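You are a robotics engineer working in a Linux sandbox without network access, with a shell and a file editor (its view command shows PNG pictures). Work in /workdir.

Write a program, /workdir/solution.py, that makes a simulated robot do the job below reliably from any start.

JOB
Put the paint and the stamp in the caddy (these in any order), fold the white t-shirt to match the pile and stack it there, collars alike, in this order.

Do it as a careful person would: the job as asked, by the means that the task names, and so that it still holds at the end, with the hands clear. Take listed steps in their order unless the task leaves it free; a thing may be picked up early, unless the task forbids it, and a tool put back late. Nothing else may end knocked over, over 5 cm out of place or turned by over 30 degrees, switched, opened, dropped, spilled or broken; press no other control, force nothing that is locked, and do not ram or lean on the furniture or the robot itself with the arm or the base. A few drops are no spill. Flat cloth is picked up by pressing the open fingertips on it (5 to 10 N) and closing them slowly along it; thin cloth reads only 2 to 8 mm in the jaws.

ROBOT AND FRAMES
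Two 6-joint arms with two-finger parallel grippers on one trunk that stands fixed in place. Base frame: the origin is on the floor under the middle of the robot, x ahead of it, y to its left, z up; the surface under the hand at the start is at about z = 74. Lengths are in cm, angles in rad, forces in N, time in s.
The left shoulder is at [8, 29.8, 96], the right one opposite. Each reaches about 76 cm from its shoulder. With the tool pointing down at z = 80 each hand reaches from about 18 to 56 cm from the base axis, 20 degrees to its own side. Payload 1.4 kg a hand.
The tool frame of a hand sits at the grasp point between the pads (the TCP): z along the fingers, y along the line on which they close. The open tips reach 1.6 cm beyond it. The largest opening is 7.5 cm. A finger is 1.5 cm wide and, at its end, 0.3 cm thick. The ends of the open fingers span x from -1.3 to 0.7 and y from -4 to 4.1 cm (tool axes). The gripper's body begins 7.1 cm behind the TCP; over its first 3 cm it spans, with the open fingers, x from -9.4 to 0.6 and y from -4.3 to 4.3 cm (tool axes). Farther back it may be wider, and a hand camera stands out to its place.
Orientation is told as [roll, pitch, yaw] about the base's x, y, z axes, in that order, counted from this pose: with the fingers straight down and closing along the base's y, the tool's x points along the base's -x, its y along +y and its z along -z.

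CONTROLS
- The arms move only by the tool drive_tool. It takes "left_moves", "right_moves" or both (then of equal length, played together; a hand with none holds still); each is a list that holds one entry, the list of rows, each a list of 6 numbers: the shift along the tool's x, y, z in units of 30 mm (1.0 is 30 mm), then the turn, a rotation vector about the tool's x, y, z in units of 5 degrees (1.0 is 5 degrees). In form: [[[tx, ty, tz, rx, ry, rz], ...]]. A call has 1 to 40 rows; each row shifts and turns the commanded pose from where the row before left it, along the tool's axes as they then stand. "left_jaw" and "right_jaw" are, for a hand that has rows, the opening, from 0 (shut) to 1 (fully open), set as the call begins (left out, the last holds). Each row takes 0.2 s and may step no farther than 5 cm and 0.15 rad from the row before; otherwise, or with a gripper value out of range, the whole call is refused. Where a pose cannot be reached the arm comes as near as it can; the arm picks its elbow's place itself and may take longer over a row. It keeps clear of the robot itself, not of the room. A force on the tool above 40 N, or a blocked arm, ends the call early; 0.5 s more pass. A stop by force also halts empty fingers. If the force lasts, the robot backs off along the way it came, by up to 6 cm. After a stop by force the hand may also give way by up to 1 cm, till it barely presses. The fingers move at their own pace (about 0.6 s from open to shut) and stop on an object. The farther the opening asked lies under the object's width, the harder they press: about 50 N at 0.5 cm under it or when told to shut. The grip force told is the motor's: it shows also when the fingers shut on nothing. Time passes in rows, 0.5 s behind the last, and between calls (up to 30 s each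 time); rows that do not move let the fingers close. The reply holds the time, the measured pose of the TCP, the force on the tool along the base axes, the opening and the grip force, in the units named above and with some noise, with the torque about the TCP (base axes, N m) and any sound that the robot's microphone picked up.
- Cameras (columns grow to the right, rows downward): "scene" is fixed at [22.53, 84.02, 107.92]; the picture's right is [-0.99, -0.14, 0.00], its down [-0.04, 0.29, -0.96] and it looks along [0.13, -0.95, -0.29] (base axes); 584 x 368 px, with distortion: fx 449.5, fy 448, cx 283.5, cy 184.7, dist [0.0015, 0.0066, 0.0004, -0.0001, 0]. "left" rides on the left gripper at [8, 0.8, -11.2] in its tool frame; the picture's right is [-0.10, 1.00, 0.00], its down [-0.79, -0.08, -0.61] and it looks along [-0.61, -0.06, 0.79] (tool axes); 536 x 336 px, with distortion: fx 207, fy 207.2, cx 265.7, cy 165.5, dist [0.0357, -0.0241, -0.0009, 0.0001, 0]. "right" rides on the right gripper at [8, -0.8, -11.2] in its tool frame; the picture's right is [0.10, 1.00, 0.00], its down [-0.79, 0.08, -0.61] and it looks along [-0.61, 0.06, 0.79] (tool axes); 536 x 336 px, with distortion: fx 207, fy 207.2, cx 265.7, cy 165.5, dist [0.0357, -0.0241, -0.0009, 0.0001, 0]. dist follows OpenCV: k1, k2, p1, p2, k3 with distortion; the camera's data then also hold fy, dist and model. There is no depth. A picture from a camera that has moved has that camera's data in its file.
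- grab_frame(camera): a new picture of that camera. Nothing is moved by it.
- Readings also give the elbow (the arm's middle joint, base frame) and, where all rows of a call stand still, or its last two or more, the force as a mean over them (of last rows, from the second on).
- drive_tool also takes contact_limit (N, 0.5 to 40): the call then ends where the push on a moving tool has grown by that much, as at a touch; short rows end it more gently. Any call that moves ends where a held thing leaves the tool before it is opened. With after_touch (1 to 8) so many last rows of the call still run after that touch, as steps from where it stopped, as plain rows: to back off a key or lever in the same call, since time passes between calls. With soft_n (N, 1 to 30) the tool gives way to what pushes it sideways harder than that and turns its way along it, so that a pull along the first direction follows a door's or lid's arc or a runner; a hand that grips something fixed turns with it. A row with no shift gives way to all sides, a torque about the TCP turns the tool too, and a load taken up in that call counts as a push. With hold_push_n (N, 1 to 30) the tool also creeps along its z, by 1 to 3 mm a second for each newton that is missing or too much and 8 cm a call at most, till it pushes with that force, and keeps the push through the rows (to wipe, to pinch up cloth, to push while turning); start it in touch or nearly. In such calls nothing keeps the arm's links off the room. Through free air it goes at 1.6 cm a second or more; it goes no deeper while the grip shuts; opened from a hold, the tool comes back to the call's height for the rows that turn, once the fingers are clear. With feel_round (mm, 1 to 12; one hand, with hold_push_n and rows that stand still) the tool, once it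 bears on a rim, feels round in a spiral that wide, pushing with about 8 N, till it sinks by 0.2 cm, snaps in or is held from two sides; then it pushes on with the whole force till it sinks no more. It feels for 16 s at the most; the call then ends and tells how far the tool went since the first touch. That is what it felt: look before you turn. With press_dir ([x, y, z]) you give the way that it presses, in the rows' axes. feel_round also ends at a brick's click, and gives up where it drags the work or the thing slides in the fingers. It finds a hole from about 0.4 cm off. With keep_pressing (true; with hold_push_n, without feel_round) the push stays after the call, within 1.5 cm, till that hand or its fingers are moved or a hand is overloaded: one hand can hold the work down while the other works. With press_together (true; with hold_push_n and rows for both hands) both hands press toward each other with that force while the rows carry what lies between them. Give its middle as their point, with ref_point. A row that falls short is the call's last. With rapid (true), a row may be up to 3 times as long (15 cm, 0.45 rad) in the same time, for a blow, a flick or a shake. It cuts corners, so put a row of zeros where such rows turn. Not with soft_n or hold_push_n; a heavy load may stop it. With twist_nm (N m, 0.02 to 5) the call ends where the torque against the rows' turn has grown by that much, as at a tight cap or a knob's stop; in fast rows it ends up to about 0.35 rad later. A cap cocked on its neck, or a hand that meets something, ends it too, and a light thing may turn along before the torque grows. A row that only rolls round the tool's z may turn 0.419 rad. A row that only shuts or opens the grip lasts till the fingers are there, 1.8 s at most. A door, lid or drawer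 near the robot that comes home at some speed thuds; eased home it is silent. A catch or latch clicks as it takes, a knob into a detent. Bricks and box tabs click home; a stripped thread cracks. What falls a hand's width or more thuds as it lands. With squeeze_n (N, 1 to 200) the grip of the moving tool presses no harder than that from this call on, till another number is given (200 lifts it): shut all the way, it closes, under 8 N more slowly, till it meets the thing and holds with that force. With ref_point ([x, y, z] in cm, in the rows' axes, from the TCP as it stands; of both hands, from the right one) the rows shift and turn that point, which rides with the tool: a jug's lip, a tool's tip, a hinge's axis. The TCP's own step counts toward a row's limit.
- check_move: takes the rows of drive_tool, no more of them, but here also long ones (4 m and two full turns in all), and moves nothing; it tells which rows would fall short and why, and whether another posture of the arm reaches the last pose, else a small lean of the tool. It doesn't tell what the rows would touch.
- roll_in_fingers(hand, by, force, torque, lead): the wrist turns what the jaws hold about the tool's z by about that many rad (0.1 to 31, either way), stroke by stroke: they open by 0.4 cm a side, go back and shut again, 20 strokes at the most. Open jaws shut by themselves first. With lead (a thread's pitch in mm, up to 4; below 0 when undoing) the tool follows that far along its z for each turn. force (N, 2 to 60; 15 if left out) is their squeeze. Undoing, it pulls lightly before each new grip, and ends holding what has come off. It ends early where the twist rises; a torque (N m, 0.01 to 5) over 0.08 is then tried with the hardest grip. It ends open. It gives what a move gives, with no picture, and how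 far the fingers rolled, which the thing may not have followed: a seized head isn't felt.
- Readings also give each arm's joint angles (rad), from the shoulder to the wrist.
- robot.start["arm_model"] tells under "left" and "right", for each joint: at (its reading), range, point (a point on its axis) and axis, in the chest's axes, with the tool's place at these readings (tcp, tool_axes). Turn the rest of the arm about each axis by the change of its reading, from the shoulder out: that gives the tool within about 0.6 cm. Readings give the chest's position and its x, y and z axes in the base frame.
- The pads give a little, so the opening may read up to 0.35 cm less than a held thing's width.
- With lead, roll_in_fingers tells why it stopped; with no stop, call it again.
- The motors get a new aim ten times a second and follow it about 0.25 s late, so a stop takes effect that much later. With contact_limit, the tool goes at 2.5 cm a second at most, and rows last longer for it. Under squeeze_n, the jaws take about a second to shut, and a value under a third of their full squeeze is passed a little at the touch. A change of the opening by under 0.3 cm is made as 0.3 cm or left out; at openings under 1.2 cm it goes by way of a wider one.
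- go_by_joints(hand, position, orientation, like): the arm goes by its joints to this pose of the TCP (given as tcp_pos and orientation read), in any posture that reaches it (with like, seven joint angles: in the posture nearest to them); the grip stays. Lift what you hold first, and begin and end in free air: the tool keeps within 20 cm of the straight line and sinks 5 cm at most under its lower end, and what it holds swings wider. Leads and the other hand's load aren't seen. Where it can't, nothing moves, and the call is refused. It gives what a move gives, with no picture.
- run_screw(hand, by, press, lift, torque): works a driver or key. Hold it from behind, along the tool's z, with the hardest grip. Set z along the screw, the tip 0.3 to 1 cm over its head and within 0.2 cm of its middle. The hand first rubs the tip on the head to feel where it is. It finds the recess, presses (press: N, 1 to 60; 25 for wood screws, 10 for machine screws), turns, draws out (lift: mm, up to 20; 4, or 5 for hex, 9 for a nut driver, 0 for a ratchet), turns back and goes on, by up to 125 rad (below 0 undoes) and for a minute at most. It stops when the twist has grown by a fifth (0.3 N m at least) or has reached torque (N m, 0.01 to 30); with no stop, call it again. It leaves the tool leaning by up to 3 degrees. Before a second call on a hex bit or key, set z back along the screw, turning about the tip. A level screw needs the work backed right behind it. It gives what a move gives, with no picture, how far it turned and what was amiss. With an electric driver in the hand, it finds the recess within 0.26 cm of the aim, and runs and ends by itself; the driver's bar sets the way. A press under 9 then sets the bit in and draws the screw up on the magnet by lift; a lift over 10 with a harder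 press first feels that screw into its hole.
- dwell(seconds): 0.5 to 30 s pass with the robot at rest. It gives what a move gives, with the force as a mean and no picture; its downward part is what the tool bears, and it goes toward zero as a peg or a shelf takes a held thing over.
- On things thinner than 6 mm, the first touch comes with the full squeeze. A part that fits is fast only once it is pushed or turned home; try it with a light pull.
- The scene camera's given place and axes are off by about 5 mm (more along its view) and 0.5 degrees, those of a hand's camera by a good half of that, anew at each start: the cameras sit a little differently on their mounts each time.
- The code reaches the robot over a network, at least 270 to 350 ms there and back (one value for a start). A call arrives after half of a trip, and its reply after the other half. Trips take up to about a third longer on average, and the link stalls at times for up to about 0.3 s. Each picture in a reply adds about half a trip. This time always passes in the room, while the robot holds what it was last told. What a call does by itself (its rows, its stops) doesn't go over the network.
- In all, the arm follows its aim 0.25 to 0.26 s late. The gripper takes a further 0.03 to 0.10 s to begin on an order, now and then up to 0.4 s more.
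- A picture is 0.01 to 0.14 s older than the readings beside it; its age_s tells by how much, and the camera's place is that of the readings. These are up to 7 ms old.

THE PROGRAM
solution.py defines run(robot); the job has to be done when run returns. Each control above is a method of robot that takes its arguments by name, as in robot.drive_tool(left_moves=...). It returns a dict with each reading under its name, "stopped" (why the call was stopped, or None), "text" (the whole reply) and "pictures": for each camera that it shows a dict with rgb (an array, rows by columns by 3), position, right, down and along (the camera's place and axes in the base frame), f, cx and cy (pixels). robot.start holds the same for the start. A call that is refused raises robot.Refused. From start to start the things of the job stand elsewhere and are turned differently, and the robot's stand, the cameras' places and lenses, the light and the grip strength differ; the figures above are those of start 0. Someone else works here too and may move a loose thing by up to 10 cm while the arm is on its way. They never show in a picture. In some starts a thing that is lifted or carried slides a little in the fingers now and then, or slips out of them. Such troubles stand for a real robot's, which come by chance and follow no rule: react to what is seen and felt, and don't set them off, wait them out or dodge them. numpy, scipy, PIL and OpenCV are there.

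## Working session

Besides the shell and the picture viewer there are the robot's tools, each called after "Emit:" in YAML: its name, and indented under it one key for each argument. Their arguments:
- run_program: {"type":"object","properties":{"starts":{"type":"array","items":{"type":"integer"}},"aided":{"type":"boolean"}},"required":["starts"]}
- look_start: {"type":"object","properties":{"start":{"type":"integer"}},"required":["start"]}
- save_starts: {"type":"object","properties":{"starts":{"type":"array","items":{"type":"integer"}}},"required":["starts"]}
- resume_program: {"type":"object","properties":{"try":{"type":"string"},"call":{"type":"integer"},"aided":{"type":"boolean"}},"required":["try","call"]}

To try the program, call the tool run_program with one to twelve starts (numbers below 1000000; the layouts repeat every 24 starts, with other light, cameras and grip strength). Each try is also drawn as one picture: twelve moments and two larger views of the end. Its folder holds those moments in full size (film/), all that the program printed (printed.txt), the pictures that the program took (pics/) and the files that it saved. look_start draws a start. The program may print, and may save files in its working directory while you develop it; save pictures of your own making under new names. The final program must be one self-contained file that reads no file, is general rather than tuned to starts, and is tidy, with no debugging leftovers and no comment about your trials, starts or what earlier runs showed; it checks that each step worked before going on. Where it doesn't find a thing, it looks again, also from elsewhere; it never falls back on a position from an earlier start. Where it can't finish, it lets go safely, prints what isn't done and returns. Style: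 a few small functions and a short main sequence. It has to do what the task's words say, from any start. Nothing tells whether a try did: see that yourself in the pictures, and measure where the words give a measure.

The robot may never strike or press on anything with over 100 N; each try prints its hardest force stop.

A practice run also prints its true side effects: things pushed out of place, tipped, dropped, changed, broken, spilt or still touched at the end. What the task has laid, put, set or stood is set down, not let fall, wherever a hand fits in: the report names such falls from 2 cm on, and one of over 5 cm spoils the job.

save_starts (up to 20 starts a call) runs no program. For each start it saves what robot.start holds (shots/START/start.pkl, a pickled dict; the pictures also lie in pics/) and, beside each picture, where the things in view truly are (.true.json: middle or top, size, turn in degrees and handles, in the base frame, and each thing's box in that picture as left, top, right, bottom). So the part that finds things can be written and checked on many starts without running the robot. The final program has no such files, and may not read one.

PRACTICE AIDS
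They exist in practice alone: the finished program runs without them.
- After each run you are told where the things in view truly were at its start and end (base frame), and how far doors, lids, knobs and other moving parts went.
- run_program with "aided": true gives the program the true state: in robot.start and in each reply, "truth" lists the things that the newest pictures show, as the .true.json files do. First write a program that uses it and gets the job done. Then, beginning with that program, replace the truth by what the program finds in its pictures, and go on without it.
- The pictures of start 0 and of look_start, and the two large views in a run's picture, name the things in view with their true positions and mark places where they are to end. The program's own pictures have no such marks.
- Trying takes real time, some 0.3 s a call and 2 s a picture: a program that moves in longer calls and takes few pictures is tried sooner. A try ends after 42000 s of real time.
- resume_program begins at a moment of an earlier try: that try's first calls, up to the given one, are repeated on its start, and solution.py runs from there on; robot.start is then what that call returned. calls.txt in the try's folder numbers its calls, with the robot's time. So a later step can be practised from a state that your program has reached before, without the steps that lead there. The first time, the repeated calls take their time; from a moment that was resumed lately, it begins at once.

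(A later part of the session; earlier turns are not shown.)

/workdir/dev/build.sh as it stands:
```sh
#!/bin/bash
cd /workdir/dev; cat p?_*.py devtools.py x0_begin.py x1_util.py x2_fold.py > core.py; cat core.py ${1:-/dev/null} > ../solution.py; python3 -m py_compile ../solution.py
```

Emit:
run_program:
  starts: [312,313,314,315,316,317,318,319,320,321,322,323]

```text
start 312: the program ran to its end; ended at 919 s after 412 calls; force stops 0; side effects: none; picture: runs/041_start312/film.png
truly, at the start (base frame, cm): paint middle [44.8, 24.0, 78.7], turned 163.0 degrees; caddy top [38.0, 33.5, 74.4], turned -90.0 degrees; stamp middle [54.6, 10.1, 77.1], turned -127.0 degrees; white t-shirt middle [32.9, -11.3, 76.2], its own corners (two of the hem, then the upper outer ends) [[27.3, -12.0, 74.3], [33.4, -10.9, 74.2], [34.1, -18.2, 74.1], [32.2, 1.0, 74.2]], the middle of its top edge [38.3, -9.4, 74.2], 22% lying open; folded yellow t-shirt middle [44.8, -33.7, 77.1], turned -68.0 degrees; folded yellow t-shirt middle [45.6, -32.9, 75.0], turned -71.0 degrees; caddy middle [38.0, 33.5, 75.7], turned -90.0 degrees
truly, at the end (base frame, cm): paint middle [41.0, 34.5, 79.1], turned 179.0 degrees; caddy top [37.5, 33.4, 74.4], turned -89.0 degrees; stamp middle [34.7, 33.1, 77.5], turned -98.0 degrees; white t-shirt middle [44.2, -33.2, 79.5], its own corners (two of the hem, then the upper outer ends) [[50.3, -29.9, 78.3], [53.6, -33.7, 78.3], [46.6, -32.9, 78.9], [47.0, -36.3, 78.2]], the middle of its top edge [54.7, -29.9, 78.4], 27% lying open; caddy middle [37.5, 33.4, 75.7], turned -89.0 degrees; folded yellow t-shirt middle [45.1, -32.7, 77.1], turned -66.0 degrees; folded yellow t-shirt middle [45.9, -32.1, 75.0], turned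 -68.0 degrees
The folded shirt's size and edges are within 1.7 cm of the pile's, and 0.8 cm stick out

start 313: the program ran to its end; ended at 812 s after 366 calls; force stops 0; side effects: none; picture: runs/041_start313/film.png
truly, at the start (base frame, cm): paint middle [33.7, 7.1, 78.7], turned 104.0 degrees; caddy top [46.5, 12.5, 74.4], turned -142.0 degrees; stamp middle [40.6, -0.2, 77.1], turned -137.0 degrees; white t-shirt middle [50.5, -17.7, 76.2], its own corners (two of the hem, then the upper outer ends) [[45.5, -20.1, 74.3], [50.9, -17.1, 74.2], [53.9, -23.8, 74.1], [45.9, -6.3, 74.2]], the middle of its top edge [55.0, -14.1, 74.2], 22% lying open; caddy middle [46.5, 12.5, 75.7], turned -142.0 degrees
truly, at the end (base frame, cm): paint middle [49.2, 10.6, 79.1], turned 120.0 degrees; caddy top [46.4, 12.8, 74.4], turned -142.0 degrees; stamp middle [44.2, 14.9, 77.5], turned -118.0 degrees; white t-shirt middle [51.1, -58.5, 79.6], its own corners (two of the hem, then the upper outer ends) [[57.0, -54.3, 78.4], [57.7, -62.4, 78.7], [55.6, -62.6, 78.8], [54.2, -60.1, 78.2]], the middle of its top edge [61.8, -55.4, 78.3], 28% lying open; folded yellow t-shirt middle [51.7, -58.0, 77.1], turned -78.0 degrees; folded yellow t-shirt middle [52.8, -56.8, 75.0], turned -80.0 degrees; caddy middle [46.4, 12.8, 75.7], turned -142.0 degrees
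The folded shirt's size and edges are within 1.3 cm of the pile's, and 0.7 cm stick out

start 314: the program ran to its end; ended at 774 s after 346 calls; force stops 0; side effects: none; picture: runs/041_start314/film.png
truly, at the start (base frame, cm): paint middle [37.5, 4.6, 78.7], turned -96.0 degrees; caddy top [43.0, 23.5, 74.4], turned -90.0 degrees; stamp middle [45.0, 13.7, 77.1], turned 136.0 degrees; white t-shirt middle [48.2, -16.4, 76.2], its own corners (two of the hem, then the upper outer ends) [[42.9, -18.1, 74.3], [48.7, -15.9, 74.2], [50.6, -23.0, 74.1], [45.4, -4.5, 74.2]], the middle of its top edge [53.2, -13.6, 74.2], 22% lying open; caddy middle [43.0, 23.5, 75.7], turned -90.0 degrees; folded yellow t-shirt middle [48.5, -45.4, 77.1], turned -60.0 degrees; folded yellow t-shirt middle [49.1, -45.0, 75.0], turned -62.0 degrees
truly, at the end (base frame, cm): paint middle [46.2, 22.7, 79.1], turned -70.0 degrees; caddy top [42.6, 23.9, 74.4], turned -90.0 degrees; stamp middle [39.8, 23.8, 77.5], turned 148.0 degrees; white t-shirt middle [47.9, -44.8, 79.6], its own corners (two of the hem, then the upper outer ends) [[51.6, -42.1, 79.2], [55.9, -48.4, 79.0], [47.4, -44.0, 79.3], [50.6, -46.0, 78.8]], the middle of its top edge [58.9, -40.3, 78.3], 30% lying open; folded yellow t-shirt middle [48.8, -43.8, 77.1], turned -60.0 degrees; folded yellow t-shirt middle [49.4, -43.4, 75.0], turned -62.0 degrees; caddy middle [42.6, 23.9, 75.7], turned -90.0 degrees
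The folded shirt's size and edges are within 1.0 cm of the pile's, and 0.9 cm stick out

start 315: the program ran to its end; ended at 2475 s after 1071 calls; force stops 0; side effects: none; picture: runs/041_start315/film.png
truly, at the start (base frame, cm): paint middle [25.0, -18.2, 78.7], turned 130.0 degrees; caddy top [61.2, -6.7, 74.4], turned -135.0 degrees; stamp middle [37.1, -11.1, 77.1], turned -105.0 degrees; white t-shirt middle [31.0, -41.6, 76.2], its own corners (two of the hem, then the upper outer ends) [[26.4, -38.5, 74.3], [31.7, -41.6, 74.2], [27.5, -47.6, 74.1], [38.5, -31.8, 74.2]], the middle of its top edge [36.4, -43.6, 74.2], 22% lying open; folded yellow t-shirt middle [5.5, -54.9, 77.1], turned -158.0 degrees; folded yellow t-shirt middle [6.4, -55.2, 75.0], turned -160.0 degrees
truly, at the end (base frame, cm): paint middle [64.1, -8.8, 79.1], turned 64.0 degrees; caddy top [61.4, -7.0, 74.4], turned -136.0 degrees; stamp middle [59.6, -5.5, 77.5], turned -83.0 degrees; white t-shirt middle [5.5, -56.1, 79.5], its own corners (two of the hem, then the upper outer ends) [[5.0, -64.7, 78.4], [2.3, -64.0, 78.8], [7.7, -62.5, 79.3], [2.3, -58.6, 78.6]], the middle of its top edge [10.6, -66.7, 78.3], 27% lying open; folded yellow t-shirt middle [6.6, -57.0, 77.1], turned -171.0 degrees; folded yellow t-shirt middle [6.7, -57.5, 75.0], turned -175.0 degrees
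Trying again: the right hand fell short
The folded shirt's size and edges are within 2.3 cm of the pile's, and 2.3 cm stick out
Trying again: the left hand fell short
The folded shirt's size and edges are within 1.5 cm of the pile's, and 0.9 cm stick out

start 316: the program ran to its end; ended at 770 s after 335 calls; force stops 0; side effects: none; picture: runs/041_start316/film.png
truly, at the start (base frame, cm): paint middle [43.5, 14.0, 78.7], turned 117.0 degrees; caddy top [56.0, 10.3, 74.4], turned -37.0 degrees; stamp middle [25.8, 8.7, 77.1], turned -156.0 degrees; white t-shirt middle [46.7, -10.8, 76.2], its own corners (two of the hem, then the upper outer ends) [[41.7, -13.2, 74.3], [47.1, -10.2, 74.2], [50.0, -17.0, 74.1], [42.2, 0.6, 74.2]], the middle of its top edge [51.2, -7.3, 74.2], 22% lying open; caddy middle [56.0, 10.3, 75.7], turned -37.0 degrees; folded yellow t-shirt middle [53.0, -40.6, 77.1], turned -56.0 degrees; folded yellow t-shirt middle [53.5, -40.1, 75.0], turned -59.0 degrees
truly, at the end (base frame, cm): paint middle [56.9, 13.8, 79.1], turned -177.0 degrees; caddy top [55.7, 10.7, 74.4], turned -36.0 degrees; stamp middle [54.8, 8.6, 77.5], turned 126.0 degrees; white t-shirt middle [49.8, -40.7, 79.4], its own corners (two of the hem, then the upper outer ends) [[54.6, -36.5, 78.3], [59.0, -39.3, 78.6], [51.5, -40.6, 79.2], [50.0, -40.9, 78.3]], the middle of its top edge [58.6, -32.2, 78.3], 30% lying open; folded yellow t-shirt middle [52.1, -39.2, 77.1], turned -49.0 degrees; folded yellow t-shirt middle [52.4, -38.6, 75.0], turned -52.0 degrees
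The folded shirt's size and edges are within 1.6 cm of the pile's, and 0.6 cm stick out

start 317: the program ran to its end; ended at 3223 s after 1405 calls; force stops 1, the hardest at 40 N; side effects: tee pile was pushed out of place; picture: runs/041_start317/film.png
truly, at the start (base frame, cm): paint middle [58.7, -29.8, 78.7], turned -118.0 degrees; caddy top [50.7, -20.2, 74.4], turned -131.0 degrees; stamp middle [48.9, -4.6, 77.1], turned 37.0 degrees; white t-shirt middle [28.9, -30.5, 76.2], its own corners (two of the hem, then the upper outer ends) [[23.5, -29.3, 74.3], [29.6, -30.3, 74.2], [27.7, -37.4, 74.1], [32.4, -18.7, 74.2]], the middle of its top edge [34.7, -30.5, 74.2], 22% lying open; caddy middle [50.7, -20.2, 75.7], turned -131.0 degrees
truly, at the end (base frame, cm): paint middle [53.7, -22.5, 79.1], turned -110.0 degrees; caddy top [50.5, -20.8, 74.4], turned -132.0 degrees; stamp middle [48.3, -19.7, 77.5], turned 20.0 degrees; white t-shirt middle [8.7, -53.2, 79.8], its own corners (two of the hem, then the upper outer ends) [[11.1, -57.6, 78.3], [13.5, -59.6, 79.2], [13.1, -53.9, 79.4], [9.3, -58.2, 78.5]], the middle of its top edge [19.3, -56.2, 76.2], 26% lying open; folded yellow t-shirt middle [8.9, -54.6, 77.1], turned -15.0 degrees; folded yellow t-shirt middle [9.6, -55.1, 75.0], turned -23.0 degrees; caddy middle [50.5, -20.8, 75.7], turned -132.0 degrees
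Trying again: the left hand fell short
The folded shirt's size and edges are within 1.2 cm of the pile's, and 1.6 cm stick out
Trying again: the left hand fell short
The folded shirt's size and edges are within 2.7 cm of the pile's, and 1.1 cm stick out
The folded shirt's size and edges are within 1.9 cm of the pile's, and 0.8 cm stick out

start 318: the program ran to its end; ended at 793 s after 360 calls; force stops 0; side effects: none; picture: runs/041_start318/film.png
truly, at the start (base frame, cm): paint middle [34.8, 4.7, 78.7], turned -72.0 degrees; caddy top [31.2, 16.9, 74.4], turned 125.0 degrees; stamp middle [48.7, -0.8, 77.1], turned 130.0 degrees; white t-shirt middle [45.6, -20.8, 76.2], its own corners (two of the hem, then the upper outer ends) [[40.5, -23.1, 74.3], [46.0, -20.2, 74.2], [48.9, -27.0, 74.1], [41.2, -9.3, 74.2]], the middle of its top edge [50.2, -17.3, 74.2], 22% lying open; caddy middle [31.2, 16.9, 75.7], turned 125.0 degrees; folded yellow t-shirt middle [35.9, -52.3, 77.1], turned -77.0 degrees; folded yellow t-shirt middle [36.9, -51.0, 75.0], turned -79.0 degrees
truly, at the end (base frame, cm): paint middle [33.3, 19.7, 79.1], turned 5.0 degrees; caddy top [31.1, 17.3, 74.4], turned 125.0 degrees; stamp middle [29.1, 15.5, 77.5], turned 157.0 degrees; white t-shirt middle [36.6, -51.0, 79.3], its own corners (two of the hem, then the upper outer ends) [[43.7, -50.1, 78.3], [44.7, -54.8, 78.6], [38.8, -51.8, 79.1], [36.3, -55.1, 78.3]], the middle of its top edge [48.1, -48.8, 78.3], 29% lying open; folded yellow t-shirt middle [38.2, -50.7, 77.1], turned -83.0 degrees; folded yellow t-shirt middle [39.4, -49.9, 75.0], turned -85.0 degrees; caddy middle [31.1, 17.3, 75.7], turned 125.0 degrees
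The folded shirt's size and edges are within 1.0 cm of the pile's, and 0.8 cm stick out

start 319: the program ran to its end; ended at 2711 s after 1150 calls; force stops 0; side effects: tee pile was pushed out of place; picture: runs/041_start319/film.png
truly, at the start (base frame, cm): paint middle [33.0, -22.5, 78.7], turned -42.0 degrees; caddy top [65.9, -27.4, 74.4], turned -27.0 degrees; stamp middle [49.2, -17.6, 77.1], turned -179.0 degrees; white t-shirt middle [34.8, -37.2, 76.2], its own corners (two of the hem, then the upper outer ends) [[29.3, -36.6, 74.3], [35.4, -37.0, 74.2], [34.4, -44.2, 74.1], [37.0, -25.1, 74.2]], the middle of its top edge [40.5, -36.6, 74.2], 22% lying open; folded yellow t-shirt middle [18.8, -47.7, 77.1], turned -149.0 degrees; folded yellow t-shirt middle [19.4, -48.4, 75.0], turned -152.0 degrees
truly, at the end (base frame, cm): paint middle [68.6, -25.9, 79.1], turned -132.0 degrees; caddy top [65.9, -28.2, 74.4], turned -29.0 degrees; stamp middle [64.5, -30.5, 77.5], turned -162.0 degrees; white t-shirt middle [21.5, -51.7, 79.6], its own corners (two of the hem, then the upper outer ends) [[24.9, -57.5, 78.3], [20.7, -60.8, 78.3], [23.4, -55.7, 80.0], [19.2, -54.6, 78.3]], the middle of its top edge [29.3, -61.3, 78.1], 27% lying open; folded yellow t-shirt middle [22.4, -51.5, 77.1], turned -149.0 degrees; folded yellow t-shirt middle [22.9, -52.6, 75.0], turned -151.0 degrees
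Trying again: the right hand fell short
The folded shirt's size and edges are within 2.0 cm of the pile's, and 2.0 cm stick out
The folded shirt's size and edges are within 1.3 cm of the pile's, and 1.9 cm stick out
The folded shirt's size and edges are within 1.3 cm of the pile's, and 0.9 cm stick out

start 320: the program ran to its end; ended at 1315 s after 581 calls; force stops 0; side effects: none; picture: runs/041_start320/film.png
truly, at the start (base frame, cm): paint middle [40.7, 6.8, 78.7], turned -5.0 degrees; caddy top [50.6, 13.9, 74.4], turned 15.0 degrees; stamp middle [26.0, 11.7, 77.1], turned 132.0 degrees; white t-shirt middle [30.0, -13.8, 76.2], its own corners (two of the hem, then the upper outer ends) [[24.5, -14.7, 74.3], [30.5, -13.4, 74.2], [31.4, -20.7, 74.1], [28.9, -1.6, 74.2]], the middle of its top edge [35.4, -11.7, 74.2], 22% lying open; caddy middle [50.6, 13.9, 75.7], turned 15.0 degrees
truly, at the end (base frame, cm): paint middle [51.1, 10.6, 79.1], turned -22.0 degrees; caddy top [50.9, 14.5, 74.4], turned 15.0 degrees; stamp middle [50.2, 16.9, 77.5], turned 159.0 degrees; white t-shirt middle [42.1, -50.6, 79.6], its own corners (two of the hem, then the upper outer ends) [[49.8, -51.5, 78.3], [49.8, -54.0, 78.3], [43.1, -52.2, 80.5], [42.1, -53.5, 78.2]], the middle of its top edge [53.8, -51.6, 78.3], 28% lying open; folded yellow t-shirt middle [44.2, -50.0, 77.1], turned -98.0 degrees; folded yellow t-shirt middle [45.1, -50.7, 75.0], turned -100.0 degrees
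The folded shirt's size and edges are within 1.0 cm of the pile's, and 1.4 cm stick out
The folded shirt's size and edges are within 1.2 cm of the pile's, and 1.2 cm stick out

start 321: the program ran to its end; ended at 960 s after 432 calls; force stops 0; side effects: none; picture: runs/041_start321/film.png
truly, at the start (base frame, cm): paint middle [34.3, 15.9, 78.7], turned 113.0 degrees; caddy top [54.1, 13.0, 74.4], turned 154.0 degrees; stamp middle [36.1, 0.7, 77.1], turned -131.0 degrees; white t-shirt middle [42.2, -17.9, 76.2], its own corners (two of the hem, then the upper outer ends) [[36.6, -18.2, 74.3], [42.8, -17.5, 74.2], [42.9, -24.9, 74.1], [42.4, -5.6, 74.2]], the middle of its top edge [47.7, -16.4, 74.2], 22% lying open; caddy middle [54.1, 13.0, 75.7], turned 154.0 degrees
truly, at the end (base frame, cm): paint middle [56.2, 16.2, 79.1], turned -178.0 degrees; caddy top [53.6, 13.6, 74.4], turned 155.0 degrees; stamp middle [52.0, 11.8, 77.5], turned -106.0 degrees; white t-shirt middle [45.8, -48.1, 79.7], its own corners (two of the hem, then the upper outer ends) [[50.1, -49.8, 78.3], [52.0, -50.8, 79.2], [50.0, -47.2, 80.1], [45.5, -51.1, 78.2]], the middle of its top edge [58.6, -50.3, 78.1], 28% lying open; folded yellow t-shirt middle [47.1, -48.4, 77.1], turned -98.0 degrees; folded yellow t-shirt middle [48.1, -48.8, 75.0], turned -100.0 degrees
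The folded shirt's size and edges are within 0.8 cm of the pile's, and 0.6 cm stick out

start 322: the program ran to its end; ended at 955 s after 437 calls; force stops 0; side effects: none; picture: runs/041_start322/film.png
truly, at the start (base frame, cm): paint middle [46.1, 4.1, 78.7], turned 53.0 degrees; caddy top [54.2, 16.9, 74.4], turned -146.0 degrees; stamp middle [34.5, 0.4, 77.1], turned -133.0 degrees; white t-shirt middle [43.8, -21.8, 76.2], its own corners (two of the hem, then the upper outer ends) [[38.3, -22.2, 74.3], [44.4, -21.4, 74.2], [44.6, -28.8, 74.1], [43.8, -9.5, 74.2]], the middle of its top edge [49.3, -20.2, 74.2], 22% lying open; caddy middle [54.2, 16.9, 75.7], turned -146.0 degrees; folded yellow t-shirt middle [34.2, -44.9, 77.1], turned -83.0 degrees; folded yellow t-shirt middle [35.3, -43.9, 75.0], turned -85.0 degrees
truly, at the end (base frame, cm): paint middle [55.2, 13.7, 79.1], turned 39.0 degrees; caddy top [53.9, 17.2, 74.4], turned -146.0 degrees; stamp middle [51.7, 19.3, 77.5], turned -99.0 degrees; white t-shirt middle [34.4, -42.9, 79.4], its own corners (two of the hem, then the upper outer ends) [[41.4, -40.5, 78.3], [42.5, -45.7, 78.4], [35.7, -42.8, 78.8], [36.5, -46.8, 78.2]], the middle of its top edge [45.9, -40.7, 78.4], 29% lying open; folded yellow t-shirt middle [35.5, -42.0, 77.1], turned -79.0 degrees
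The folded shirt's size and edges are within 0.4 cm of the pile's, and 1.2 cm stick out

start 323: the program ran to its end; ended at 762 s after 363 calls; force stops 0; side effects: none; picture: runs/041_start323/film.png
truly, at the start (base frame, cm): paint middle [28.7, 8.6, 78.7], turned -77.0 degrees; caddy top [38.0, 18.5, 74.4], turned -90.0 degrees; stamp middle [38.3, 2.8, 77.1], turned 128.0 degrees; white t-shirt middle [40.3, -19.6, 76.2], its own corners (two of the hem, then the upper outer ends) [[35.6, -22.5, 74.3], [40.6, -19.0, 74.2], [44.3, -25.3, 74.1], [34.5, -8.7, 74.2]], the middle of its top edge [44.4, -15.5, 74.2], 22% lying open; caddy middle [38.0, 18.5, 75.7], turned -90.0 degrees; folded yellow t-shirt middle [47.7, -48.2, 77.1], turned -93.0 degrees
truly, at the end (base frame, cm): paint middle [41.0, 17.9, 79.1], turned -52.0 degrees; caddy top [37.7, 19.0, 74.4], turned -89.0 degrees; stamp middle [34.8, 18.9, 77.5], turned -146.0 degrees; white t-shirt middle [44.8, -46.6, 79.4], its own corners (two of the hem, then the upper outer ends) [[53.7, -45.7, 78.3], [51.7, -51.1, 79.0], [45.4, -46.5, 78.9], [45.4, -49.4, 78.2]], the middle of its top edge [56.9, -46.3, 78.3], 28% lying open; folded yellow t-shirt middle [46.9, -46.3, 77.1], turned -89.0 degrees; folded yellow t-shirt middle [48.0, -46.1, 75.0], turned -91.0 degrees; caddy middle [37.7, 19.0, 75.7], turned -89.0 degrees
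The folded shirt's size and edges are within 1.1 cm of the pile's, and 0.6 cm stick out
```

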